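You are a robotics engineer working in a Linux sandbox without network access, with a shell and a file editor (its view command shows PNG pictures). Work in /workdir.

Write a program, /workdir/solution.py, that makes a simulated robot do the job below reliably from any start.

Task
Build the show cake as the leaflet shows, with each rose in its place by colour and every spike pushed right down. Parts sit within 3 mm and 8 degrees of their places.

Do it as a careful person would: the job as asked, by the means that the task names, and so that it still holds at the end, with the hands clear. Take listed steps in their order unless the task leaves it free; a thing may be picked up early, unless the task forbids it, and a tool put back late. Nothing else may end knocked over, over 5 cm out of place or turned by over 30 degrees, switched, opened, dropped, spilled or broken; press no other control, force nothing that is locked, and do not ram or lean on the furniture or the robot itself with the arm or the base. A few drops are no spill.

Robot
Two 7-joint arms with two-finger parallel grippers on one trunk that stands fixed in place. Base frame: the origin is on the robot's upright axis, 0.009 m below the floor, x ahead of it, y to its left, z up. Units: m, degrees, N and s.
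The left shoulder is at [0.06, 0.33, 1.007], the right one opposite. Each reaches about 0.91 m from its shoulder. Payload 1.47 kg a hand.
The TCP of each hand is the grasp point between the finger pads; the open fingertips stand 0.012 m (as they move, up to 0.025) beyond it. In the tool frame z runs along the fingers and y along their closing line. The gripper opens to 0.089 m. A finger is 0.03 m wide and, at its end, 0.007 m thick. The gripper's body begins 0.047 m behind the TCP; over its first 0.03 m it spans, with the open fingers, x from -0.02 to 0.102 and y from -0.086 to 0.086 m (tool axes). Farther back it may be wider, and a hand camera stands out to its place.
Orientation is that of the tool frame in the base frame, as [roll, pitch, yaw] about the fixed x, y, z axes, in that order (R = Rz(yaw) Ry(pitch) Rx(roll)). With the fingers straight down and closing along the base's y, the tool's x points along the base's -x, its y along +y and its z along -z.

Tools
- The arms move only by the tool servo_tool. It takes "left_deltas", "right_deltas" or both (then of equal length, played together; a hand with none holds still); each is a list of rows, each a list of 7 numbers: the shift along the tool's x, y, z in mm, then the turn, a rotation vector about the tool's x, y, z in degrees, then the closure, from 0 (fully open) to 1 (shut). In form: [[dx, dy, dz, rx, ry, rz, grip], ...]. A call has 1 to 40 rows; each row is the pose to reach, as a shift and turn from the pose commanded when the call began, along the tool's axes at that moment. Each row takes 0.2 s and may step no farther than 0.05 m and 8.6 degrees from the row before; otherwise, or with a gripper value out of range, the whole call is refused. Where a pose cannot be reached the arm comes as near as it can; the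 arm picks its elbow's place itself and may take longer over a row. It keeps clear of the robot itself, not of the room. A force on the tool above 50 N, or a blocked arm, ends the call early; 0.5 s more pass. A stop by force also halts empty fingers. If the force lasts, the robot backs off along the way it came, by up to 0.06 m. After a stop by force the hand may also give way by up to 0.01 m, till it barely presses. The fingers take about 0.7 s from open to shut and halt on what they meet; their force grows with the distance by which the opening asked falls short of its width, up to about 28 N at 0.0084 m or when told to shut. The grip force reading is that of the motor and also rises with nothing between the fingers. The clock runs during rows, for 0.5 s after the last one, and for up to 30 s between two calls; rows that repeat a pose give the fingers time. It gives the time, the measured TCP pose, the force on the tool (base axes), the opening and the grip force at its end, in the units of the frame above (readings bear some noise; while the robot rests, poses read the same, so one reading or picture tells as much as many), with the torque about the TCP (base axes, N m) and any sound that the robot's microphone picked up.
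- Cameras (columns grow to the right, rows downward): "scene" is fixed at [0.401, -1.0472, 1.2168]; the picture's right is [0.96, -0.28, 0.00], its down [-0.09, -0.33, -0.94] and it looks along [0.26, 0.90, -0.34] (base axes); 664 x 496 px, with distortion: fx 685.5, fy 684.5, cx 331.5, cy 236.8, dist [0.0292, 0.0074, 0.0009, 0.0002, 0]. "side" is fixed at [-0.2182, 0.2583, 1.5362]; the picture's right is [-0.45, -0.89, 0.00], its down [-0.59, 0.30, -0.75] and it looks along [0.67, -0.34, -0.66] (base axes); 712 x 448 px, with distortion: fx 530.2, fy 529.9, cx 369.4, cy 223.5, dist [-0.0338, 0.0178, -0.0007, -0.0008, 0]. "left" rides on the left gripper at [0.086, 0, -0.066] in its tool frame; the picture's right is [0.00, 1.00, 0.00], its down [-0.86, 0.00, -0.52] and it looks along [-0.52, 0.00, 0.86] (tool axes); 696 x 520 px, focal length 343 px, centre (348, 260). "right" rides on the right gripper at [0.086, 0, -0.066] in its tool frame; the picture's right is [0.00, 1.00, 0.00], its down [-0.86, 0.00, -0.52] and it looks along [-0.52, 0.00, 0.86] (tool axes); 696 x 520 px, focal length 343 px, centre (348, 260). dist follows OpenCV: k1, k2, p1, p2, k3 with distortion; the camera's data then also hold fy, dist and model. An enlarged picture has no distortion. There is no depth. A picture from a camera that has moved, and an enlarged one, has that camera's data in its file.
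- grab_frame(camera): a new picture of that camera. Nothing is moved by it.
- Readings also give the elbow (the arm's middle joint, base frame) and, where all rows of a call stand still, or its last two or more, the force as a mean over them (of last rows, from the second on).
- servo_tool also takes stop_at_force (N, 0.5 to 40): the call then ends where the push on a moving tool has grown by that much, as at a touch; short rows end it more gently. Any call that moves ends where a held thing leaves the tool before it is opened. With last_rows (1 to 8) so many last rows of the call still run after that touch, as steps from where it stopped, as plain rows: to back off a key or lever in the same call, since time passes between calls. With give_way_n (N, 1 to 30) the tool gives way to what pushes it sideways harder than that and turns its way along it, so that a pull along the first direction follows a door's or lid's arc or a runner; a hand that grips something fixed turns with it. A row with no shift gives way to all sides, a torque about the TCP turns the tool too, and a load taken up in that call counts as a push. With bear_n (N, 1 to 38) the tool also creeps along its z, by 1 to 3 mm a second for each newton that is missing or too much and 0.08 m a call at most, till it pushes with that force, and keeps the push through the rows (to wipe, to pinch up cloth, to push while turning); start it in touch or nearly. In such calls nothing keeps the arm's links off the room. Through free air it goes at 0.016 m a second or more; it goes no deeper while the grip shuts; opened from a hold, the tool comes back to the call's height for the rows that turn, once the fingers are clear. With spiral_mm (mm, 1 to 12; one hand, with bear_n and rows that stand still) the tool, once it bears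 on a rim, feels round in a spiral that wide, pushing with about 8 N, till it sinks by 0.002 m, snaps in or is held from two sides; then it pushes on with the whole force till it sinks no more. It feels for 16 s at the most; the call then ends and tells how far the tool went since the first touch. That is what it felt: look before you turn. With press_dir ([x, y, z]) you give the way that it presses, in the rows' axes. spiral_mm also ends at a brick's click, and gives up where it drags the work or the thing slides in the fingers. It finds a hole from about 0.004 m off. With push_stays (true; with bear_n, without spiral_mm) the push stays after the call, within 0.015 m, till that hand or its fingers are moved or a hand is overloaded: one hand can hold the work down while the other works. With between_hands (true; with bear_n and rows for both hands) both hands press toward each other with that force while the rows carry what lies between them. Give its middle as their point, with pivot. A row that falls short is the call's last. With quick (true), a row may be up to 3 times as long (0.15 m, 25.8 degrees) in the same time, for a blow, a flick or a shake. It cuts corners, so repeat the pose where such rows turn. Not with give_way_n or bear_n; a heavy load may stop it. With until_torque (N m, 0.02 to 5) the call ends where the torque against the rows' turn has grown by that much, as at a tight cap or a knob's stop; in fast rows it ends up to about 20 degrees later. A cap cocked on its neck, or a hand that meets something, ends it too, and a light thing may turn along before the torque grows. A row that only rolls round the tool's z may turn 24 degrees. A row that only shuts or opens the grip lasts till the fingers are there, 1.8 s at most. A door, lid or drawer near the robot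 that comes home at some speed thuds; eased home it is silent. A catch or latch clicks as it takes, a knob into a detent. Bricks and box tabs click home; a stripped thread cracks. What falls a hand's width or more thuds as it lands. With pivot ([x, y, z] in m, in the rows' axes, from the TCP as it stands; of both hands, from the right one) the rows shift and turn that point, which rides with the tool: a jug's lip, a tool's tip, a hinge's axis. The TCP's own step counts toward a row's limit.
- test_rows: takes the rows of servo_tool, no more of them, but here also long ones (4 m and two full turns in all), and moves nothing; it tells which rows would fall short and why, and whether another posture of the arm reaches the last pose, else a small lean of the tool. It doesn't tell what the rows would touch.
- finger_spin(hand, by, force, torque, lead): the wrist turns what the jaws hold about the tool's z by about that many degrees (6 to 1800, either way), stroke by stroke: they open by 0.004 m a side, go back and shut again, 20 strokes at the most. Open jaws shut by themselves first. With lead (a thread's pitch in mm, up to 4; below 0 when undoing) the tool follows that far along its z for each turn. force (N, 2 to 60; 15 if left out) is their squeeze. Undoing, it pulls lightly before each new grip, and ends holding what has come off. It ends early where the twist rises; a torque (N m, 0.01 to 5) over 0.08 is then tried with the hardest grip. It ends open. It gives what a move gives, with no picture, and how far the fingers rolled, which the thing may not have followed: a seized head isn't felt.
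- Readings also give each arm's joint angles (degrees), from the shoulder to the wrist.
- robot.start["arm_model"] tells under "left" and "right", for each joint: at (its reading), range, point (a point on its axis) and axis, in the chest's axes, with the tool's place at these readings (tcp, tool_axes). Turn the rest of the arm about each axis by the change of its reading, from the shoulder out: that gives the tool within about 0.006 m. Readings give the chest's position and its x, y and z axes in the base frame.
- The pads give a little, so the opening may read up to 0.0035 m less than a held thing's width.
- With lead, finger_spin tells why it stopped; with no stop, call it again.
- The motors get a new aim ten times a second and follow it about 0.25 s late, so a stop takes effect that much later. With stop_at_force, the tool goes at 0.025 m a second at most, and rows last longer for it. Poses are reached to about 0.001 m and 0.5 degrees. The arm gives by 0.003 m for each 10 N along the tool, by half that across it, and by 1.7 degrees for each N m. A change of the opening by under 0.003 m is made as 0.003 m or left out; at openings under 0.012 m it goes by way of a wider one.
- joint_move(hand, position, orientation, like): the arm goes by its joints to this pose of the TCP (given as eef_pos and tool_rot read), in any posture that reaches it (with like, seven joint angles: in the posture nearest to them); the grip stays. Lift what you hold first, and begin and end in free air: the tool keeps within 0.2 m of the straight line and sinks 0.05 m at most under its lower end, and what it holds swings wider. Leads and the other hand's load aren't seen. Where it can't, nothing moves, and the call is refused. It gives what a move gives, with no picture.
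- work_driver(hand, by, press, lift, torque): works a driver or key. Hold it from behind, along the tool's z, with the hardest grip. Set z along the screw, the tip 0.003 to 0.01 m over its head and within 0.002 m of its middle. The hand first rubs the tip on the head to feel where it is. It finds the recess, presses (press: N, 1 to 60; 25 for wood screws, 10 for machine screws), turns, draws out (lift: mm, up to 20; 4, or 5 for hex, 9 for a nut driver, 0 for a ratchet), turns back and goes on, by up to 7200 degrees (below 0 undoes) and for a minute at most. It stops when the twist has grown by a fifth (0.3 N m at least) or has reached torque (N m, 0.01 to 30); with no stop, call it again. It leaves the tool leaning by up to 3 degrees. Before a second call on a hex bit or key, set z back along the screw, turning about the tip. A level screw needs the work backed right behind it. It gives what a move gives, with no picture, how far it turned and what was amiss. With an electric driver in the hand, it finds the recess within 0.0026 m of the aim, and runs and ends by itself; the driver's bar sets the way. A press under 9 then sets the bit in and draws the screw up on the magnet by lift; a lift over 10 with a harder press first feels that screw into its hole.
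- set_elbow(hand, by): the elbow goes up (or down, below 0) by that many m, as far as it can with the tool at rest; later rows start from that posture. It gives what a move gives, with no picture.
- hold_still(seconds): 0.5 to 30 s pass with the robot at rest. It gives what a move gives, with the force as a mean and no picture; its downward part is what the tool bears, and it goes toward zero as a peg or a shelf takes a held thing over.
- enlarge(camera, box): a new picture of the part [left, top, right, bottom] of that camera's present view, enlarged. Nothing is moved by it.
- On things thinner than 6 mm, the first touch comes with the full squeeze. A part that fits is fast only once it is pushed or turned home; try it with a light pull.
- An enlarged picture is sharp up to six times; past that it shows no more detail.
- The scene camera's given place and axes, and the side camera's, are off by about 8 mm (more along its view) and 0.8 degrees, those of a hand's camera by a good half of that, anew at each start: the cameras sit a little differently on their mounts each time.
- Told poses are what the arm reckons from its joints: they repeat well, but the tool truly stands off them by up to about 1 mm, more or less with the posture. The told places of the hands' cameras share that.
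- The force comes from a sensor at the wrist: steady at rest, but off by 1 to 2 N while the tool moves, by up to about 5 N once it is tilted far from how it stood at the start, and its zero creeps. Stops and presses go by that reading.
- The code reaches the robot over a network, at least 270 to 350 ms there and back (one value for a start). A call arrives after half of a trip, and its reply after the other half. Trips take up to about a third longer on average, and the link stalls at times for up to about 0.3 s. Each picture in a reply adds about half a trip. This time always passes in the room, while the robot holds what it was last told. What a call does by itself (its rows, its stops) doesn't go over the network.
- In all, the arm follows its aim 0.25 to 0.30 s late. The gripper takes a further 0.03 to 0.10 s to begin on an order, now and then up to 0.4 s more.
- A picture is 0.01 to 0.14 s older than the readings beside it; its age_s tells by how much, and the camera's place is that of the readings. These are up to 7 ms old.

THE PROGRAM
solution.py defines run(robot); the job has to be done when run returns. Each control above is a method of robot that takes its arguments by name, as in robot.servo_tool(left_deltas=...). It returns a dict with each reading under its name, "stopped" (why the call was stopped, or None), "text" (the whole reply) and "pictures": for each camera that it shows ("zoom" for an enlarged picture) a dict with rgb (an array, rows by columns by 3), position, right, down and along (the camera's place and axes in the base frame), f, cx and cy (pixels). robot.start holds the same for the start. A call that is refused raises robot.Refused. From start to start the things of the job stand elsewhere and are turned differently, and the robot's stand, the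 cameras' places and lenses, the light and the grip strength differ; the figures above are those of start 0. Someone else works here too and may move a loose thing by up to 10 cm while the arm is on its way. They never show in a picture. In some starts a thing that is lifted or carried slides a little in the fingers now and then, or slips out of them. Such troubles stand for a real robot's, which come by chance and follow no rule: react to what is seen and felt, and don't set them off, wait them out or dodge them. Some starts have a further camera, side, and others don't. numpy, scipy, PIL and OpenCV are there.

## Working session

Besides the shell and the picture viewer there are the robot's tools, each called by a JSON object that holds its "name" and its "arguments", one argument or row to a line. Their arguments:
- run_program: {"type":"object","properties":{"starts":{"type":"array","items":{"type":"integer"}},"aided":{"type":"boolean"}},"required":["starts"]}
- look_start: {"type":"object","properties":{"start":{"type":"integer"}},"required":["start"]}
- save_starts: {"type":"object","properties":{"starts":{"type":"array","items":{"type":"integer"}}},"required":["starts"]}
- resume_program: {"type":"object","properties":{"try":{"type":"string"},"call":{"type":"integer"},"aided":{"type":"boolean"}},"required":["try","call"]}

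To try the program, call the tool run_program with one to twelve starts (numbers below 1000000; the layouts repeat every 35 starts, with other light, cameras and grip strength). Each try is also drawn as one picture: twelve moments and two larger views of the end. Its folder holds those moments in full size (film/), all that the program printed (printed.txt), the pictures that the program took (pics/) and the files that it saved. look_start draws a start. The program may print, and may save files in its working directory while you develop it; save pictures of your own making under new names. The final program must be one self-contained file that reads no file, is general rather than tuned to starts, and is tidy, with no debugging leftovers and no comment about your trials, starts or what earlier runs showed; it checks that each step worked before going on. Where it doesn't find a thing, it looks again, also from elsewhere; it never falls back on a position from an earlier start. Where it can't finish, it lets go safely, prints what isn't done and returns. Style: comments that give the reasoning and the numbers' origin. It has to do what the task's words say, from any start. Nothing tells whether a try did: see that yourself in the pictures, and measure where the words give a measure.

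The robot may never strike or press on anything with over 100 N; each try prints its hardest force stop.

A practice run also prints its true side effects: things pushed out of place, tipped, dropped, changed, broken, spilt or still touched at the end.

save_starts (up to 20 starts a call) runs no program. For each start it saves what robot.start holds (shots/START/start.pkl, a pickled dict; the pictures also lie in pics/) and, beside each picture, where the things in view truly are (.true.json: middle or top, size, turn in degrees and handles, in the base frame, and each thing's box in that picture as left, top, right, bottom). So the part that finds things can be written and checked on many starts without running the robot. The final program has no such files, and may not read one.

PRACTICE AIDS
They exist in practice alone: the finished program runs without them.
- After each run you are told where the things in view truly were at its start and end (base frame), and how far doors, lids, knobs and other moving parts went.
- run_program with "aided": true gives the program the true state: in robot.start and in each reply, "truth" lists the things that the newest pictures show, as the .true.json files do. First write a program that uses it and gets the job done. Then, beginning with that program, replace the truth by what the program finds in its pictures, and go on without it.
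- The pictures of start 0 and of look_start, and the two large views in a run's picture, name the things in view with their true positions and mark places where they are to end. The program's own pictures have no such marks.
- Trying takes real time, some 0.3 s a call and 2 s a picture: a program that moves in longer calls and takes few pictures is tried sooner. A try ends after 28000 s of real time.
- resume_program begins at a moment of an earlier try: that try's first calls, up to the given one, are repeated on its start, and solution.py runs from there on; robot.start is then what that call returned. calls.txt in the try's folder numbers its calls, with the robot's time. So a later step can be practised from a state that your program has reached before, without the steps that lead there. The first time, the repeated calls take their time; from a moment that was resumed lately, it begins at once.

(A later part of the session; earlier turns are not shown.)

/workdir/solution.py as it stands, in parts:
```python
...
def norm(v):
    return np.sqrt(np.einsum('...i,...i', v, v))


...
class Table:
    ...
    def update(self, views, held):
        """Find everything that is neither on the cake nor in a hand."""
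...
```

```bash
cd /workdir && cat src/c_solid.py src/h_plan.py
```

```text
# ------------------------------------------------------------------ solids
# An obstacle is anything that, called with points, gives their distances from it.

def rod(a, b, radius):
    def distance(p):
        t = np.clip((p - a) @ (b - a) / max((b - a) @ (b - a), 1e-12), 0, 1)
        return norm(p - a - t[..., None] * (b - a)) - radius
    return distance


def floor_at(height):
    return lambda p: p[..., 2] - height


def padded(obstacle, by):
    return lambda p: obstacle(p) - by


def clearance(obstacles, centres, radii):
    """The least gap between the obstacles and each of n sets of balls."""
    return np.min([(obstacle(centres) - radii).min(-1) for obstacle in obstacles], 0, initial=1)


def placed(poses, balls):
    """Balls (x, y, z, radius) carried to each of n poses, as clearance takes them."""
    poses = np.asarray(poses).reshape(-1, 4, 4)
    return balls[:, :3] @ poses[:, :3, :3].transpose(0, 2, 1) + poses[:, None, :3, 3], balls[:, 3]


class Piece:
    """A convex lump of one colour, given in mm. The true outline strays from it by rough."""

    def __init__(self, colour, corners, rough=0.0):
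        hull = ConvexHull(np.asarray(corners) * MM)
        planes = np.unique(hull.equations.round(7), axis=0)
        self.colour, self.rough, self.corners = colour, rough * MM, hull.points[hull.vertices]
        self.normals, self.offsets = planes[:, :3], planes[:, 3]
        self.half = np.ptp(self.corners, axis=0) / 2
        self.middle = self.corners.min(0) + self.half
        self.radius = norm(self.corners - self.middle).max()

    def distance(self, points):
        return (points @ self.normals.T + self.offsets).max(-1)

    def exits(self, points, rays, margin):
        """How far on from each point its line leaves the piece; -inf where it misses it."""
        slopes = rays @ self.normals.T + 1e-12
        t = (margin - points @ self.normals.T - self.offsets) / slopes
        enter, leave = np.where(slopes < 0, t, -9).max(1), np.where(slopes > 0, t, 9).min(1)
        return np.where(enter < leave, leave, -np.inf)


class Lathe(Piece):
    """A round piece, from (radius, height) pairs."""

    def __init__(self, colour, profile, rough=0.0, at=(0, 0, 0)):
        azimuths = np.arange(0, 360, 20 if max(profile)[0] < 20 else 7.5)
        super().__init__(colour, np.concatenate([ring(r, azimuths, z) for r, z in profile]) + at, rough)

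    def distance(self, points):
        p = points - self.middle
        out, up = norm(p[:, :2]) - self.half[0], np.abs(p[:, 2]) - self.half[2]
        return np.where((out > 0) & (up > 0), np.hypot(out, up), np.maximum(out, up))


class Shape:
    """Pieces that make one rigid body."""

    def __init__(self, pieces):
        self.pieces = pieces
        self.corners = np.concatenate([piece.corners for piece in pieces])
        self.middle = (self.corners.min(0) + self.corners.max(0)) / 2
        self.radius = norm(self.corners - self.middle).max()
        self.bounds = np.array([(*piece.middle, piece.radius) for piece in pieces])


class Thing:
    """A shape at a pose, enlarged by a factor. It serves as an obstacle too."""

    def __init__(self, shape, pose, size=1.0):
        self.shape, self.pose, self.size = shape, pose, size

    def at(self, points):
        return apply(self.pose, self.size * np.asarray(points))

    def local(self, points):
        return (points - self.pose[:3, 3]) @ self.pose[:3, :3] / self.size

    def posed(self, pose):
        return Thing(self.shape, pose, self.size)

    @property
    def middle(self):
        return self.at(self.shape.middle)

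    @property
    def tilt(self):
        return angle(self.pose[:3, 2], UP)

    @property
    def foot(self):
        return self.at(self.shape.corners)[:, 2].min()

    def overlaps(self, other):
        if not self.shape.rests:  # a holder has parts over it, but nothing in it
            inner = self.at(self.shape.middle + 0.6 * (self.shape.corners - self.shape.middle))
            return min(self(other.middle[None])[0], other(inner).min()) < -5 * MM
        return other(self.at(self.shape.core.middle * UP)[None])[0] < 2.5 * MM

    def balls(self):
        """Its corners and its axis as small balls, for when it is carried."""
        corners = self.shape.corners
        points = np.r_[corners[::3], np.linspace(0, corners[:, 2].max(), 9)[:, None] * UP]
        return np.c_[self.at(points), np.full(len(points), 2 * MM)]

    def __call__(self, points):
        distances = norm(points - self.middle) - self.size * self.shape.radius
        near = distances < 0.1
        if near.any():
            local = self.local(points[near])
            distances[near] = self.size * np.min([p.distance(local) for p in self.shape.pieces], 0)
        return distances

    def crossed(self, points, eye, margin=0.0):
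        """For each piece on some lines of sight: which, and how far from their points they leave it."""
        local, eye, bounds = self.local(points), self.local(eye), self.shape.bounds
        rays, to_middles = unit(eye - local), bounds[:, :3] - eye
        near = norm(to_middles) ** 2 - (rays @ to_middles.T) ** 2 < (bounds[:, 3] + margin) ** 2
        for i in np.flatnonzero(near.any(0)):
            lines, piece = np.flatnonzero(near[:, i]), self.shape.pieces[i]
            yield piece, lines, piece.exits(local[lines], rays[lines], margin)


# ----------------------------------------------------------------- gripper

FULL_OPENING = 0.089


def fingertip(opening):
    """How far the tips stand beyond the TCP: they swing on links of 55 mm."""
    return np.sqrt(0.055 ** 2 - (0.0355 - (FULL_OPENING - opening) / 2) ** 2) - 0.030


def finger_balls(opening):
    """Both fingers as balls: a plate 7 mm thick, backed by a rib up to 13 mm, then the links."""
    tip, y = fingertip(opening) / MM, opening / 2 / MM
    balls = [(x, y + 3.5, tip - 3.5, 3.5) for x in np.linspace(-11.5, 11.5, 6)]
    balls += [(x, y + 3.5, tip - z, 3.5) for x in (-11.5, 11.5) for z in range(8, 39, 5)]
    balls += [(x, y + 6.5, tip - z, 6.5) for x in (-3.5, 3.5) for z in (13, 19, 26, 33, 40)]
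    balls += [(x, y + 9, tip - 48, 10) for x in (-5, 5)]
    balls += [(0, y + 9 + k * (30 - y) / 3, tip - 48 - 11 * k, 15) for k in (1, 2)]
    balls += [(0, y + 28, tip - 66, 12), (0, 0.6 * y + 44, tip - 82, 16), (0, 0.3 * y + 44, tip - 100, 16)]
    balls = np.array(balls) * MM
    return np.r_[balls, balls * [1, -1, 1, 1]]


# Housing, plug, camera with its stalk and flange, as the cameras show them (mm, tool axes).
BODY_BALLS = MM * np.array(
    [(x, y, -61, 15) for x in (-12, 12) for y in (-38, -19, 0, 19, 38)]
    + [(0, y, -82, 33) for y in (-26, 0, 26)] + [(0, y, -112, 40) for y in (-18, 18)]
    + [(-46, 0, z, 22) for z in (-95, -120)] + [(90, 0, -73, 26)]
    + [(x, 0, z, 13) for x, z in ((74, -87), (61, -97), (48, -107))]
    + [(0, 0, -z, 55) for z in (150, 185, 220, 255)])


def hand_balls(*openings):
    return np.concatenate([*map(finger_balls, openings), BODY_BALLS])


@functools.lru_cache(None)
def hand_shape(opening_mm):
    """The hand as blocks, to tell what it hides."""
    tip, y = fingertip(opening_mm * MM) / MM, opening_mm / 2
    blocks = [grid((-half, half), (side * y, side * (y + thick)), (tip - top, tip - end))
              for side in (-1, 1) for half, thick, end, top in
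              ((15, 7, 0, 40), (9, 13, 8, 40), (13, 20, 38, 60), (15, 45, 55, 85))]
    blocks += [grid((-25, 25), (-52, 52), (-70, -47)), grid((-40, 40), (-56, 56), (-260, -70))]
    return Shape([Piece(None, corners) for corners in blocks])


# ------------------------------------------------------------------- parts
# All sizes were measured in the hand cameras' pictures. One factor, found anew at
# each start, enlarges them all. A part's origin is the tip of its spike or its foot.

class Kind(Shape):
    """A sort of thing on the table."""

    def __init__(self, name, pieces, core, blur, spot, period=0, rests=(), spike=0, grips=()):
        super().__init__(pieces)
        self.name = name
        self.core = pieces[core]  # the piece that is looked for first,
        self.blur = blur * MM  # in pictures blurred by this much,
        self.spot = spot * MM  # as a spot narrower than this
        self.period = period  # the turn after which it looks the same; 0 if it is round
        self.rests = rests  # the tilts at which it comes to rest; none if it only stands
        self.spike = spike * MM  # how deep it goes into its place
        self.grips = grips  # how to hold it: height and width (mm), and the turn of the jaws


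def gold_rims(places, radius):
    return [Lathe('rim', [(radius, -0.1), (radius, 0.1)], at=place / MM) for place in places]


def rose(colour):
    bloom = [(10.5, 21.5), (13, 27), (14.3, 33), (12, 38), (6, 40.5)]
    return Kind(f'{colour} rose', [
        Lathe('green', [(1, 0), (2.5, 3), (2.5, 20)]), Lathe('green', [(8, 19.8), (11, 21.5)], 1.5),
        Lathe('gold' if colour == 'yellow' else 'rosy', bloom, 1.5)],
        core=2, blur=4, spot=42, rests=(0, 61.5, 90, 138, 180), spike=20, grips=[(30, 29.5, 0)])


def heart_half(side):
    edge = [(0, 38), (2, 38), (19.3, 55), (22.7, 60), (24, 66), (23, 71), (19.5, 75), (16, 77.3),
            (11, 78), (5, 75.5), (0, 69)]
    return Piece('gold', [(side * x, y, z) for x, z in edge for y in (-2, 2)])


LARGE_TOP, SMALL_TOP, POST_TOP, PILLAR_CAP = 87 * MM, 67 * MM, 92 * MM, 87 * MM
ROSE_HOLES = ring(102 * MM, [-150, -120, -90, -60, -30], LARGE_TOP)
PILLAR_HOLES = ring(66 * MM, [45, 135, -135, -45], LARGE_TOP)
CANDLE_HOLES = ring(35 * MM, [0, 90, 180, -90], SMALL_TOP)
RACK_HOLES = grid(range(-100, 101, 50), [0], [32]) * MM
LARGE_RIMS = gold_rims(ROSE_HOLES, 4.1) + gold_rims(PILLAR_HOLES, 6.6)

PINK_ROSE, RED_ROSE, YELLOW_ROSE = rose('pink'), rose('red'), rose('yellow')
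PILLAR = Kind('pillar', [Lathe('white', profile) for profile in (
    [(2, 0), (5, 6), (5, 26)], [(11, 26), (11, 29), (8, 33)], [(8, 33), (7.3, 79)],
    [(7.3, 79), (10, 83), (10, 87)], [(4, 87), (4, 91), (1.3, 96)])],
    core=2, blur=4, spot=32, rests=(0, 90), spike=26, grips=[(85, 21.5, 0)])
CANDLE = Kind('candle', [
    Lathe('white', [(1.2, 0), (2.5, 3), (2.5, 15.5)]), Lathe('white', [(6, 15.5), (7, 24)]),
    Lathe('orange', [(4, 24), (4, 72.5), (1.5, 76)], 0.5), Lathe(None, [(0.6, 76), (0.6, 80)])],
    core=2, blur=3, spot=16, rests=(0, 93), spike=15.5, grips=[(62, 8.2, 0), (44, 8.2, 0)])
HEART = Kind('heart', [
    heart_half(-1), heart_half(1), Lathe('gold', [(1, 0), (2.5, 3), (2.5, 22)]),
    Lathe('gold', [(7, 22), (7, 31), (2, 38)])],
    core=0, blur=3, spot=55, period=180, rests=(0, 96), spike=21, grips=[(64, 4, 0), (26, 14, 90)])
SMALL_TIER = Kind('small tier', [
    Lathe('gold', [(9, 67), (9, 92)]), Lathe('white', [(76.5, 0), (76.5, 5)], 1.5),
    Lathe('icing', [(49, 5), (49, 64), (46, 66.8)], 1.5)] + gold_rims(CANDLE_HOLES, 4.1),
    core=2, blur=4, spot=120, period=90, rests=(0,), spike=9, grips=[(85, 18.2, 0)])
LARGE_TIER = Kind('large tier', [
    Lathe('icing', [(125, 8), (125, 83), (121, 86.8)], 2), Lathe('gold', [(142, 0), (142, 8)], 2),
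    Lathe(None, [(131, 8), (131, 14)])] + LARGE_RIMS, core=0, blur=12, spot=330, period=360)
BLOCK = Kind('block', [Piece('dark', grid((-105, 105), (-85, 85), (0, 32)), 2)],
             core=0, blur=10, spot=220, period=180)
RACK = Kind('rack', [Piece('dark', grid((-126, 126), (-28.5, 28.5), (0, 32)), 2)],
            core=0, blur=8, spot=90, period=180)


# ------------------------------------------------------------------ grasps

Grasp = collections.namedtuple('Grasp', 'cost pose width')  # pose: the tool in the part's frame
Plan = collections.namedtuple('Plan', 'cost arm grasp tool posture opening')
Goals = collections.namedtuple('Goals', 'poses spins costs')  # where a part may be let go

RELEASE = 8 * MM  # the fingers open by this much to let go
HOVER = 10 * MM  # a spike waits this far over its hole while the cameras look


def headroom(part):
    """How far the hand goes straight up and down: the spike leaves its hole, the fingers the part."""
    return max(part.size * part.shape.spike + 0.02, 0.042)


@functools.lru_cache(None)
def grasps(kind, size):
    """All ways to hold a part, the soundest first.

    The pads lie along its axis. The hand may lean about their closing line, and the
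    part may sit anywhere from deep between the pads to their very corner.
    """
    part, found = Thing(kind, np.eye(4), size), []
    seats = [(0, 19, 0.0), (0, 13, 0.1), (0, 8, 0.25), (0, 4, 1.0)]  # across, from the tip (mm), cost
    seats += [(side * x, depth, cost) for side in (-1, 1)
              for x, depth, cost in ((8, 15, 0.35), (7, 8, 0.5), (11.5, 3.5, 1.5))]
    for (rank, (height, width, spin)), (x, depth, cost), lean in itertools.product(
            enumerate(kind.grips), seats, range(-144, 145, 12)):
        width *= size * MM
        tip = fingertip(width)
        pose = (frame(size * height * MM * UP) @ turn('z', spin) @ turn('y', 180 + lean)
                @ frame((-x * MM, 0, depth * MM - tip)))
        pads = grid(np.linspace(-0.016, 0.016, 17), (width / 2 + MM) * np.array([-1, 1]),
                    tip - np.linspace(-0.002, 0.04, 22), [0])
        if clearance([part], *placed(pose, np.r_[pads, BODY_BALLS]))[0] > 0:
            found.append(Grasp(cost + 0.15 * rank + min((lean / 70) ** 2, 1.5), pose, width))
    return sorted(found, key=lambda grasp: grasp.cost)


def reach(arm, tools, openings, obstacles, rise, least=1.2 * MM):
    """What it costs to come straight down on each tool pose, and the postures that far above them."""
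    costs, postures = np.full(len(tools), np.inf), np.zeros((len(tools), 7))
    balls, gaps = hand_balls(*openings), np.ones(len(tools))
    left = np.flatnonzero(tools[:, 2, 2] < -0.05)
    for height, obstacle in itertools.product(np.linspace(0, rise, 4), obstacles):
        gaps[left] = np.minimum(gaps[left], clearance([obstacle], *placed(shifted(tools[left], height * UP), balls)))
        left = left[gaps[left] > least]
        if not len(left):
            return costs, postures
    tools, gaps = tools[left], gaps[left]
    low, arrived = arm.chain.solve(tools)
    high, risen = arm.chain.solve(shifted(tools, rise * UP), low)
    robot = [arm.column(), *arm.other.links(arm.other.parked(arm.other.joints))]
    clear = np.minimum(clearance(obstacles + robot, *arm.limb_balls(low)),
                       clearance(robot, *placed(tools, balls))) > 0.025
    smooth = np.abs(high - low).max(1) < 0.5
    effort = (np.maximum(arm.chain.strain(low), arm.chain.strain(high))
              + np.maximum(1 - gaps / (6 * MM), 0) ** 2 + 3 * (gaps < 0.5 * MM)
              + (angle(tools[:, :3, 2], -UP) / 100) ** 2)
    for failed in arm.failed_poses:
        effort += 2 * (norm((tools - failed)[:, :3].transpose(0, 2, 1)) < [0.6, 0.6, 0.6, 0.02]).all(1)
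    costs[left], postures[left] = np.where(arrived & risen & clear & smooth, effort, np.inf), high
    return costs, postures


def spins_of(kind):
    return np.arange(0, 360, 180 if kind is HEART else 10)


def seat_goals(home):
    """The part in its place. Where the fingers would meet the icing, it may drop the last of the way."""
    spins = spins_of(home.shape)
    shorts = [0] if home.shape is SMALL_TIER else [0, 4 * MM, 8 * MM]
    poses = [shifted(home.pose @ turn('z', spins), short * UP) for short in shorts]
    return Goals(np.concatenate(poses), np.tile(spins, len(shorts)), np.repeat(shorts, len(spins)) / (12 * MM))


def rest_goals(table, part, shoulder, anyhow=False):
    """The part laid down on a bare spot, best with its top toward that shoulder.

    With anyhow, it may also be set on its tip, as flat as the grasp allows.
    """
    poses, spins, costs = [], [], []
    tilts = [tilt for tilt in part.shape.rests if 0 < tilt < 100] or [0]
    if anyhow:
        tilts += [75, 60, 45, 30, 15, 0]
    for (rank, spot), tilt, away, spin in itertools.product(
            enumerate(table.free_spots(part, shoulder)), tilts, range(-150, 181, 30), (0, 180)):
        pose = turn('z', heading(shoulder - spot) + 90 + away) @ turn('x', tilt)
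        lying = part.posed(pose @ turn('z', spin + 90 * (part.shape is not HEART)))
        shift = np.r_[(spot - lying.middle)[:2], table.height + 1.5 * MM - lying.foot]
        poses.append(shifted(lying.pose, shift))
        spins.append(spin)
        costs.append(0.5 * rank + (away / 70) ** 2 + abs(tilt - tilts[0]) / 20)
    return Goals(np.reshape(poses, (-1, 4, 4)), np.array(spins), np.array(costs))


def near(obstacles, points):
    """The obstacles that a hand at those points could meet, the nearest first."""
    gaps = [obstacle(np.reshape(points, (-1, 3))).min() for obstacle in obstacles]
    return [obstacles[i] for i in np.argsort(gaps) if gaps[i] < 0.33]


def plan_transfer(arms, part, goals, obstacles):
    """The best arm and grasp to take the part from where it is to one of the goals, or None."""
    best = Plan(np.inf, *[None] * 5)
    if not len(goals.poses):
        return None
    spins, rise = spins_of(part.shape), headroom(part)
    fitting = (spins[:, None] - goals.spins) % (part.shape.period or 10) == 0
    here, there = near(obstacles, part.middle), near(obstacles, goals.poses[:, :3, 3])
    for grasp, arm in itertools.product(grasps(part.shape, part.size), arms):
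        if grasp.cost + 0.3 > best.cost:
            break
        if norm(part.middle - arm.chain.shoulder) > 0.95 or (goals.poses @ grasp.pose)[:, 2, 2].min() > 0:
            continue
        tools = part.pose @ turn('z', spins) @ grasp.pose
        for play, extra in ((11 * MM, 0), (6 * MM, 0.8)):
            taking, postures = reach(arm, tools, (grasp.width, grasp.width + play), here, rise)
            if taking.min() < np.inf:
                break
        if grasp.cost + extra + taking.min() >= best.cost:
            continue
        openings = grasp.width, grasp.width + RELEASE
        leaving = reach(arm, goals.poses @ grasp.pose, openings, there, rise)[0] + goals.costs
        totals = grasp.cost + extra + taking + np.where(fitting, leaving, np.inf).min(1)
        i = np.argmin(totals)
        if totals[i] < best.cost:
            best = Plan(totals[i], arm, grasp, tools[i], postures[i], grasp.width + play)
    return best if best.arm else None


def plan_press(arms, part, obstacles):
    """The best way to set the shut fingertips on a part's top, or None."""
    top = part.at(part.shape.corners[:, 2].max() * UP)
    # With the flat of one tip, or leaning and with its lower end.
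    ways = [(0, 0), (0, 9), (0, -9)] + [(side * lean, side * 11) for side in (-1, 1) for lean in (12, 24)]
    tools = np.concatenate([frame(top) @ turn('z', spins_of(PILLAR)) @ turn('y', 180 + lean)
                            @ frame((-x * MM, 2 * MM, -fingertip(0))) for lean, x in ways])
    plans = []
    for arm in arms:
        costs, postures = reach(arm, tools, [0], near(obstacles, top), headroom(part))
        costs += np.repeat([abs(x) / 30 + abs(lean) / 20 for lean, x in ways], len(tools) // len(ways))
        i = np.argmin(costs)
        plans.append(Plan(costs[i], arm, None, tools[i], postures[i], 0))
    best = min(plans, key=lambda plan: plan.cost)
    return best if best.cost < np.inf else None
```

```bash
cd /workdir && for p in "015_start12 618" "015_start15 505" "015_start38 499" "017_start46 525" "017_start73 604"; do set -- $p; echo "== $1"; grep -A7 -B2 "#$2 " runs/$1/log.txt | cut -c1-150; grep -n "^ *$2\b" runs/$1/calls.txt | cut -c1-200; done; head -5 runs/015_start12/calls.txt
```

```text
== 015_start12
      #616 t1366/1292 r servo [0.406 -0.029 1.016] lean0 w8.4 [-1.4 -1.3 -0.4] 
      #617 t1368/1293 r servo [0.406 -0.029 1.014] lean0 w8.4 [-1.3 -1.4 -0.7] 
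      #618 t1371/1300 r servo [0.406 -0.029 1.007] lean0 w8.4 [-1.2 -1.3 -2.1] STOP stopped in row 11 (right hand): the force on the tool changed by a
   depth 3.97 of 16.72 [-0.1 0.5] [-1.2 -1.3 -2.1]
      #619 t1372/1303 r servo [0.406 -0.029 1.011] lean0 w8.4 [-0.7 -1.3 -2.7] 
      #620 t1374/1310 r servo [0.406 -0.030 1.040] lean0 w8.4 [-1.1 -1.4 -0.9] 
      #621 t1376/1311 r servo [0.406 -0.029 1.021] lean0 w8.4 [-1.2 -1.4 -0.8] 
   anchor right [3.1 -4.7 -2.8] 0.51 65
   anchor left [-1.2 -0.6 1.3] 0.73 109
   slid? 63.19 (46.36 0.13) (63.35 0.25) (51.99 0.24)
618:618 1371.0 s servo_tool
== 015_start15
      #503 t1070/946 r servo [0.555 -0.099 1.025] lean0 w8.4 [-0.3 -0.3 0.1] 
      #504 t1071/947 r servo [0.555 -0.099 1.023] lean0 w8.4 [0.2 -0.2 0.3] 
      #505 t1074/956 r servo [0.555 -0.099 1.016] lean0 w8.4 [-0.1 -0.1 -1.7] STOP stopped in row 11 (right hand): the force on the tool changed by as
   depth 4.40 of 17.11 [0.2 0.2] [-0.1 -0.1 -1.7]
      #506 t1076/961 r servo [0.555 -0.099 1.021] lean0 w8.4 [0.6 -0.5 0.0] 
      #507 t1078/964 r servo [0.555 -0.117 1.048] lean0 w8.4 [-0.3 -0.1 0.1] 
      #508 t1081/966 r servo [0.555 -0.099 1.029] lean0 w8.4 [-0.1 -0.1 -0.1] 
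   anchor right [-0.6 1.1 0.7] 0.90 46
   anchor left [0.699 -0.115 0.953] 0.92 152
   slid? 70.46 (70.53 0.79) (70.53 0.79) (70.51 0.77)
505:505 1074.9 s servo_tool
== 015_start38
      #497 t989/875 r servo [0.551 -0.151 1.043] lean0 w8.8 [-0.4 -0.3 -0.5] 
      #498 t991/876 r servo [0.551 -0.152 1.040] lean0 w8.8 [-0.4 0.0 -0.7] 
      #499 t993/881 r servo [0.551 -0.152 1.033] lean0 w8.8 [-0.5 0.2 -2.3] STOP stopped in row 10 (right hand): the force on the tool changed by as m
   depth 4.39 of 17.44 [-0.1 -0.6] [-0.5 0.2 -2.3]
      #500 t995/884 r servo [0.551 -0.152 1.038] lean0 w8.8 [-0.6 0.2 -2.4] 
      #501 t997/889 r servo [0.553 -0.169 1.066] lean0 w8.8 [-0.3 -0.1 -0.5] 
      #502 t999/891 r servo [0.551 -0.151 1.047] lean0 w8.8 [-0.7 -0.1 -0.5] 
   anchor right [1.5 1.6 1.1] 0.91 56
   anchor left [0.1 1.1 1.5] 0.84 154
   slid? 78.88 (78.97 0.04) (78.97 0.04) (78.92 0.04)
499:499 993.9 s servo_tool
== 017_start46
      #523 t1121/972 r servo [0.576 0.007 1.019] lean1 w8.1 [0.4 0.0 -0.4] 
      #524 t1123/973 r servo [0.577 0.007 1.015] lean1 w8.1 [-0.2 0.4 -0.4] 
      #525 t1125/980 r servo [0.577 0.006 1.010] lean1 w8.1 [-0.3 0.1 -1.3] STOP stopped in row 10 (right hand): the force on the tool changed by as m
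   depth 3.61 of 16.13 [0.3 -0.2] [-0.3 0.1 -1.3]
      #526 t1127/984 r servo [0.577 0.007 1.014] lean0 w8.1 [-0.2 0.4 -1.8] 
      #527 t1129/992 r servo [0.577 -0.012 1.044] lean0 w8.1 [-0.3 0.0 -0.5] 
      #528 t1132/994 r servo [0.577 0.008 1.023] lean1 w8.1 [-0.1 0.3 -0.4] 
   anchor right [1.2 1.0 0.4] 0.93 49
   anchor left [1.6 -0.8 1.8] 0.87 144
   slid? 75.84 (74.76 1.54) (74.76 1.54) (76.85 1.71)
525:525 1125.9 s servo_tool
== 017_start73
      #602 t1261/1128 r servo [0.523 -0.103 1.037] lean0 w8.9 [0.2 0.8 -0.1] 
      #603 t1263/1129 r servo [0.522 -0.103 1.035] lean0 w8.9 [0.4 0.8 0.1] 
      #604 t1266/1136 r servo [0.523 -0.103 1.028] lean0 w8.9 [0.6 0.6 -1.6] STOP stopped in row 10 (right hand): the force on the tool changed by as 
   depth 3.96 of 17.43 [-0.1 -0.1] [0.6 0.6 -1.6]
      #605 t1267/1142 r servo [0.523 -0.103 1.034] lean0 w8.9 [0.2 0.7 0.3] 
      #606 t1269/1144 r servo [0.523 -0.105 1.060] lean0 w8.9 [0.1 0.9 0.0] 
      #607 t1271/1145 r servo [0.523 -0.104 1.042] lean0 w8.9 [0.6 0.7 0.0] 
   anchor right [0.2 0.7 -0.2] 0.60 64
   anchor left [0.4 0.1 1.3] 0.81 80
   slid? 84.24 (68.66 1.01) (84.68 1.03) (68.66 1.01)
604:604 1266.0 s servo_tool
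1 2.6 s joint_move
2 5.0 s joint_move
3 5.3 s grab_frame
4 7.8 s joint_move
5 8.1 s grab_frame
```

```bash
cd /workdir && cat > exp/j1.py <<'EOF'
import numpy as np
from scipy.spatial.transform import Rotation
np.set_printoptions(precision=1,suppress=True)
def run(robot):
    S=dict(robot.start)
    side='right' if 0.005<S['right_grip_width']<0.011 else 'left'
    p0=np.array(S[side+'_eef_pos'])
    def go(name,by,step=1,**o):
        R=Rotation.from_euler('xyz',S[side+'_tool_rot'],degrees=True).as_matrix()
        d=R.T@np.array(by,float);n=max(1,int(np.ceil(np.linalg.norm(d)/step)))
        r=robot.servo_tool(**{side+'_deltas':[[*map(float,d*(i+1)/n),0,0,0,1] for i in range(n)]},**o);S.update(r)
        p=(np.array(S[side+'_eef_pos'])-p0)*1000
        print(name,p,np.array(S[side+'_ft_force']),bool(r['stopped']));return -p[2]
    print('start',S[side+'_ft_force'])
    d=0
    for f in (4,5,6,8,12):
        d=go('push%d'%f,(0,0,-(12.5-d)),1,stop_at_force=f)
        if d>10:break
EOF
cp exp/j1.py solution.py
```

```text
(no output)
```

{"name": "resume_program", "arguments": {
  "try": "015_start12",
  "call": 618
}}

```text
start 12: the program ran to its end; ended at 1357 s after 5 calls; force stops 0; side effects: sc candle3 is still touched; picture: runs/019_start12/film.png
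truly, at the start (base frame, m): large cake tier middle [0.443, -0.032, 0.771], turned -93.0 degrees; cake pillar middle [0.572, 0.315, 0.782], turned -101.0 degrees; cake pillar middle [0.562, 0.265, 0.782], turned -101.0 degrees; cake pillar middle [0.553, 0.215, 0.782], turned -101.0 degrees; cake pillar middle [0.543, 0.165, 0.782], turned -101.0 degrees; pink rose middle [0.34, -0.321, 0.76], turned -96.0 degrees; red rose middle [0.347, -0.26, 0.76], turned -26.0 degrees; yellow rose middle [0.334, -0.381, 0.76], turned 44.0 degrees; red rose middle [0.394, -0.357, 0.76], turned 114.0 degrees; pink rose middle [0.58, -0.323, 0.737], turned 13.0 degrees; small cake tier middle [0.4, 0.227, 0.773], turned -7.0 degrees; cake candle middle [0.462, -0.257, 0.784], turned -96.0 degrees; cake candle middle [0.457, -0.307, 0.784], turned -96.0 degrees; cake candle middle [0.451, -0.358, 0.784], turned -96.0 degrees; cake candle middle [0.446, -0.409, 0.784], turned -96.0 degrees; heart topper middle [0.582, 0.365, 0.777], turned -101.0 degrees
truly, at the end (base frame, m): large cake tier middle [0.443, -0.031, 0.771], turned -93.0 degrees; cake pillar middle [0.398, 0.019, 0.837], turned -153.0 degrees; cake pillar middle [0.393, -0.076, 0.837], turned 178.0 degrees; cake pillar middle [0.493, 0.014, 0.837], turned -103.0 degrees; cake pillar middle [0.488, -0.081, 0.837], turned -145.0 degrees; pink rose middle [0.386, -0.119, 0.815], turned -39.0 degrees; red rose middle [0.356, 0.025, 0.815], turned 40.0 degrees; yellow rose middle [0.339, -0.025, 0.815], turned 161.0 degrees; red rose middle [0.35, -0.079, 0.815], turned 159.0 degrees; pink rose middle [0.396, 0.061, 0.815], turned -40.0 degrees; small cake tier middle [0.443, -0.031, 0.923], turned -2.0 degrees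; cake candle middle [0.444, 0.006, 0.967], turned -58.0 degrees; cake candle middle [0.479, -0.032, 0.967], turned 23.0 degrees; cake candle middle [0.441, -0.067, 0.968], turned 140.0 degrees; cake candle middle [0.406, -0.029, 0.967], turned 57.0 degrees; heart topper middle [0.443, -0.031, 0.987], turned -93.0 degrees
start [-1.1, -1.1, -0.7]
push4 [-0.2 -0.3 -0.2] [-1.2 -1.1 -0.6] True
push5 [ 0.  -0.1 -1.4] [-1.2 -1.3 -1.6] True
push6 [ 0.4 -0.2 -7.4] [-1.  -1.2 -0.6] True
push8 [ 0.5  0.  -7.4] [-1.1 -1.6 -0.3] True
push12 [ 0.7  0.1 -7.4] [-3.  -3.2  7.6] False
```

```bash
cd /workdir && sed -i "s/print('start',S\[side+'_ft_force'\])/print('start',S[side+'_eef_pos'],S[side+'_ft_force'],S['stopped'])/" exp/j1.py && cp exp/j1.py solution.py; ls runs/019_start12; cat runs/019_start12/calls.txt | tail -7
```

```text
calls.txt
film
film.png
printed.txt
solution.py
617 1340.4 s servo_tool
618 1344.5 s servo_tool
619 1346.2 s servo_tool
620 1348.5 s servo_tool
621 1352.0 s servo_tool
622 1354.3 s servo_tool
623 1356.4 s servo_tool
```

{"name": "resume_program", "arguments": {
  "try": "015_start12",
  "call": 618
}}

```text
start 12: the program ran to its end; ended at 1357 s after 5 calls; force stops 0; side effects: sc candle3 is still touched; picture: runs/020_start12/film.png
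truly, at the start (base frame, m): large cake tier middle [0.443, -0.032, 0.771], turned -93.0 degrees; cake pillar middle [0.572, 0.315, 0.782], turned -101.0 degrees; cake pillar middle [0.562, 0.265, 0.782], turned -101.0 degrees; cake pillar middle [0.553, 0.215, 0.782], turned -101.0 degrees; cake pillar middle [0.543, 0.165, 0.782], turned -101.0 degrees; pink rose middle [0.34, -0.321, 0.76], turned -96.0 degrees; red rose middle [0.347, -0.26, 0.76], turned -26.0 degrees; yellow rose middle [0.334, -0.381, 0.76], turned 44.0 degrees; red rose middle [0.394, -0.357, 0.76], turned 114.0 degrees; pink rose middle [0.58, -0.323, 0.737], turned 13.0 degrees; small cake tier middle [0.4, 0.227, 0.773], turned -7.0 degrees; cake candle middle [0.462, -0.257, 0.784], turned -96.0 degrees; cake candle middle [0.457, -0.307, 0.784], turned -96.0 degrees; cake candle middle [0.451, -0.358, 0.784], turned -96.0 degrees; cake candle middle [0.446, -0.409, 0.784], turned -96.0 degrees; heart topper middle [0.582, 0.365, 0.777], turned -101.0 degrees
truly, at the end (base frame, m): large cake tier middle [0.443, -0.031, 0.771], turned -93.0 degrees; cake pillar middle [0.398, 0.019, 0.837], turned -153.0 degrees; cake pillar middle [0.393, -0.076, 0.837], turned 178.0 degrees; cake pillar middle [0.493, 0.014, 0.837], turned -103.0 degrees; cake pillar middle [0.488, -0.081, 0.837], turned -145.0 degrees; pink rose middle [0.386, -0.119, 0.815], turned -39.0 degrees; red rose middle [0.356, 0.025, 0.815], turned 40.0 degrees; yellow rose middle [0.339, -0.025, 0.815], turned 161.0 degrees; red rose middle [0.35, -0.079, 0.815], turned 159.0 degrees; pink rose middle [0.396, 0.061, 0.815], turned -40.0 degrees; small cake tier middle [0.443, -0.031, 0.923], turned -2.0 degrees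; cake candle middle [0.444, 0.006, 0.967], turned -58.0 degrees; cake candle middle [0.479, -0.032, 0.967], turned 23.0 degrees; cake candle middle [0.441, -0.067, 0.968], turned 140.0 degrees; cake candle middle [0.406, -0.029, 0.967], turned 57.0 degrees; heart topper middle [0.443, -0.031, 0.987], turned -93.0 degrees
start [0.4057, -0.0286, 1.0025] [-1.1, -1.1, -0.7] stopped in row 16 (right hand): the force on the tool changed by as much as was asked; the commanded pose now lies on the row's line, as far along as the tool got
push4 [-0.2 -0.3 -0.2] [-1.2 -1.1 -0.6] True
push5 [ 0.  -0.1 -1.4] [-1.2 -1.3 -1.6] True
push6 [ 0.4 -0.2 -7.4] [-1.  -1.2 -0.6] True
push8 [ 0.5  0.  -7.4] [-1.1 -1.6 -0.3] True
push12 [ 0.7  0.1 -7.4] [-3.  -3.2  7.6] False
```

{"name": "resume_program", "arguments": {
  "try": "015_start38",
  "call": 499
}}

```text
start 38: the program ran to its end; ended at 999 s after 2 calls; force stops 0; side effects: sc candle2 is still touched; picture: runs/021_start38/film.png
truly, at the start (base frame, m): large cake tier middle [0.559, -0.109, 0.782], turned -100.0 degrees; cake pillar middle [0.679, 0.288, 0.794], turned -94.0 degrees; cake pillar middle [0.676, 0.235, 0.794], turned -94.0 degrees; cake pillar middle [0.672, 0.182, 0.794], turned -94.0 degrees; cake pillar middle [0.669, 0.129, 0.794], turned -94.0 degrees; pink rose middle [0.374, -0.381, 0.758], turned -75.0 degrees; red rose middle [0.399, -0.365, 0.751], turned -81.0 degrees; yellow rose middle [0.484, -0.556, 0.758], turned 101.0 degrees; red rose middle [0.539, -0.465, 0.771], turned 109.0 degrees; pink rose middle [0.551, -0.402, 0.771], turned 179.0 degrees; small cake tier middle [0.5, 0.191, 0.785], turned 42.0 degrees; cake candle middle [0.618, -0.366,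 0.796], turned -101.0 degrees; cake candle middle [0.608, -0.418, 0.796], turned -101.0 degrees; cake candle middle [0.598, -0.471, 0.796], turned -101.0 degrees; cake candle middle [0.588, -0.523, 0.796], turned -101.0 degrees; heart topper middle [0.683, 0.341, 0.789], turned -94.0 degrees
truly, at the end (base frame, m): large cake tier middle [0.559, -0.108, 0.782], turned -100.0 degrees; cake pillar middle [0.519, -0.051, 0.852], turned -104.0 degrees; cake pillar middle [0.502, -0.149, 0.852], turned -164.0 degrees; cake pillar middle [0.617, -0.068, 0.852], turned -43.0 degrees; cake pillar middle [0.6, -0.165, 0.852], turned -114.0 degrees; pink rose middle [0.49, -0.191, 0.829], turned -25.0 degrees; red rose middle [0.476, -0.039, 0.829], turned 155.0 degrees; yellow rose middle [0.453, -0.09, 0.829], turned -151.0 degrees; red rose middle [0.458, -0.145, 0.829], turned 119.0 degrees; pink rose middle [0.522, -0.007, 0.829], turned -106.0 degrees; small cake tier middle [0.56, -0.108, 0.941], turned -10.0 degrees; cake candle middle [0.597, -0.115, 0.987], turned -50.0 degrees; cake candle middle [0.608, -0.418, 0.796], turned -101.0 degrees; cake candle middle [0.553, -0.145, 0.987], turned -131.0 degrees; cake candle middle [0.588, -0.523, 0.796], turned -101.0 degrees; heart topper middle [0.56, -0.108, 1.008], turned -100.0 degrees
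start [0.5511, -0.1519, 1.0331] [-0.5, 0.2, -2.3] stopped in row 10 (right hand): the force on the tool changed by as much as was asked; the commanded pose now lies on the row's line, as far along as the tool got
push4 [ 0.1 -0.2 -9.7] [ 0.1 -1.   2.2] False
push5 [  0.2  -0.4 -12.7] [-0.3 -0.6  2.6] False
```

{"name": "resume_program", "arguments": {
  "try": "017_start46",
  "call": 525
}}

```text
start 46: the program ran to its end; ended at 1134 s after 3 calls; force stops 0; side effects: sc candle1 is still touched; picture: runs/022_start46/film.png
truly, at the start (base frame, m): large cake tier middle [0.567, 0.049, 0.778], turned -79.0 degrees; cake pillar middle [0.7, 0.422, 0.789], turned -60.0 degrees; cake pillar middle [0.725, 0.38, 0.789], turned -60.0 degrees; cake pillar middle [0.749, 0.338, 0.789], turned -60.0 degrees; cake pillar middle [0.774, 0.296, 0.789], turned -60.0 degrees; pink rose middle [0.469, -0.262, 0.746], turned 154.0 degrees; red rose middle [0.389, -0.181, 0.756], turned 102.0 degrees; yellow rose middle [0.448, -0.371, 0.756], turned 172.0 degrees; red rose middle [0.639, -0.356, 0.756], turned 108.0 degrees; pink rose middle [0.615, -0.209, 0.769], turned -168.0 degrees; small cake tier middle [0.494, 0.414, 0.781], turned 35.0 degrees; cake candle middle [0.668, -0.163, 0.791], turned -88.0 degrees; cake candle middle [0.669, -0.212, 0.791], turned -88.0 degrees; cake candle middle [0.671, -0.26, 0.791], turned -88.0 degrees; cake candle middle [0.673, -0.309, 0.791], turned -88.0 degrees; heart topper middle [0.675, 0.464, 0.784], turned -60.0 degrees
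truly, at the end (base frame, m): large cake tier middle [0.567, 0.048, 0.778], turned -79.0 degrees; cake pillar middle [0.514, 0.084, 0.842], turned -129.0 degrees; cake pillar middle [0.621, 0.013, 0.842], turned -119.0 degrees; cake pillar middle [0.603, 0.102, 0.842], turned -48.0 degrees; cake pillar middle [0.531, -0.005, 0.842], turned -119.0 degrees; pink rose middle [0.501, 0.123, 0.821], turned 146.0 degrees; red rose middle [0.473, 0.08, 0.821], turned -114.0 degrees; yellow rose middle [0.469, 0.029, 0.821], turned 170.0 degrees; red rose middle [0.492, -0.017, 0.821], turned 130.0 degrees; pink rose middle [0.535, -0.046, 0.821], turned -166.0 degrees; small cake tier middle [0.568, 0.048, 0.924], turned 11.0 degrees; cake candle middle [0.602, 0.055, 0.966], turned 53.0 degrees; cake candle middle [0.575, 0.014, 0.966], turned -37.0 degrees; cake candle middle [0.671, -0.26, 0.791], turned -88.0 degrees; cake candle middle [0.673, -0.309, 0.791], turned -88.0 degrees; heart topper middle [0.568, 0.048, 0.985], turned -79.0 degrees
start [0.5768, 0.0066, 1.0098] [-0.3, 0.1, -1.3] stopped in row 10 (right hand): the force on the tool changed by as much as was asked; the commanded pose now lies on the row's line, as far along as the tool got
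push4 [ 0.5  0.  -5.1] [-0.1  0.1 -0.2] True
push5 [ 0.4 -0.1 -8.7] [-1.3 -0.6  4.1] False
push6 [  0.7  -0.1 -12. ] [-1.8 -1.   5.8] False
```

```bash
cd /workdir && python3 - <<'EOF'
import glob,re,collections
D=collections.defaultdict(list);F=collections.defaultdict(list)
for f in sorted(glob.glob('runs/01[2-8]_*/log.txt')):
    k=None
    for l in open(f):
        if l.startswith('held'): k=re.match(r'held @\d+ ([a-z ]+?) [lr]:',l).group(1).split()[-1]
        m=re.match(r'   depth (\S+) of (\S+)',l)
        if m:
            d,full=float(m[1]),float(m[2])
            if d<6: D[k].append(d)
            else: F[k].append(round(full-d,1))
for k in F: print(k,len(F[k]),sorted(D[k]),'short:',[x for x in sorted(F[k]) if x>1.8])
EOF
cat rep.py
```

```text
rose 213 [-0.76, -0.51, -0.42, 1.13, 1.7] short: [1.9, 2.0, 2.0, 2.0, 2.1, 2.2, 2.4, 2.7, 3.2, 3.3, 3.3, 3.3, 3.4, 3.5, 3.6, 3.9, 4.1, 4.6, 7.6, 7.7, 8.5, 9.6]
pillar 166 [] short: [2.1]
tier 43 [] short: [2.1, 2.6]
heart 40 [] short: [2.0, 2.3]
candle 155 [-1.01, -0.89, -0.84, -0.8, -0.7, -0.64, -0.64, -0.64, -0.62, -0.55, -0.52, -0.52, -0.51, -0.47, -0.45, -0.43, -0.43, -0.42, -0.35, -0.33, -0.32, -0.3, -0.28, -0.23, -0.23, -0.23, -0.23, -0.23, -0.23, -0.22, -0.22, -0.21, -0.19, -0.13, -0.13, -0.13, -0.08, -0.05, -0.03, -0.03, 0.05, 0.05, 0.05, 0.1, 0.11, 0.12, 0.15, 0.15, 0.16, 0.2, 0.22, 0.3, 0.3, 0.32, 0.35, 0.35, 0.42, 0.47, 0.52, 0.52, 0.55, 0.71, 0.79, 0.84, 0.87, 0.91, 0.97, 1.07, 1.09, 1.1, 1.13, 1.14, 1.15, 1.24, 1.28, 1.28, 1.36, 1.37, 1.37, 1.43, 1.43, 1.44, 1.48, 1.69, 1.69, 1.73, 1.78, 1.84, 2.4, 2.57, 2.67, 2.68, 2.77, 2.77, 2.81, 2.95, 3.14, 3.15, 3.3, 3.33, 3.56, 3.57, 3.57, 3.61, 3.65, 3.65, 3.74, 3.96, 3.96, 3.97, 4.06, 4.07, 4.25, 4.39, 4.4, 4.6] short: [1.9, 1.9, 2.0, 2.0, 2.2, 2.2, 2.3, 2.4, 2.4,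 2.5, 2.5, 2.7, 2.7, 2.8, 2.8, 2.8, 2.9, 2.9, 3.0, 3.0, 3.0, 3.1, 3.1, 3.2, 3.2, 3.3, 3.3, 3.3, 3.4, 3.4, 3.4, 3.5, 3.5, 3.5, 3.6, 3.6, 3.7, 3.7, 3.7, 3.7, 3.7, 3.8, 3.9, 3.9, 3.9, 3.9, 4.0, 4.1, 4.1, 4.1, 4.2, 4.2, 4.2, 4.2, 4.3, 4.3, 4.6, 4.8, 4.8]
def rep(f,a,b,cnt=1):
    s=open(f).read(); assert s.count(a)>=1,('missing',a[:60]); assert cnt!=1 or s.count(a)==1,('many',a[:60]); open(f,'w').write(s.replace(a,b))
def between(f,a,b,new):
    s=open(f).read(); i=s.index(a); j=s.index(b,i+1) if b else len(s); open(f,'w').write(s[:i]+new+s[j:])
```

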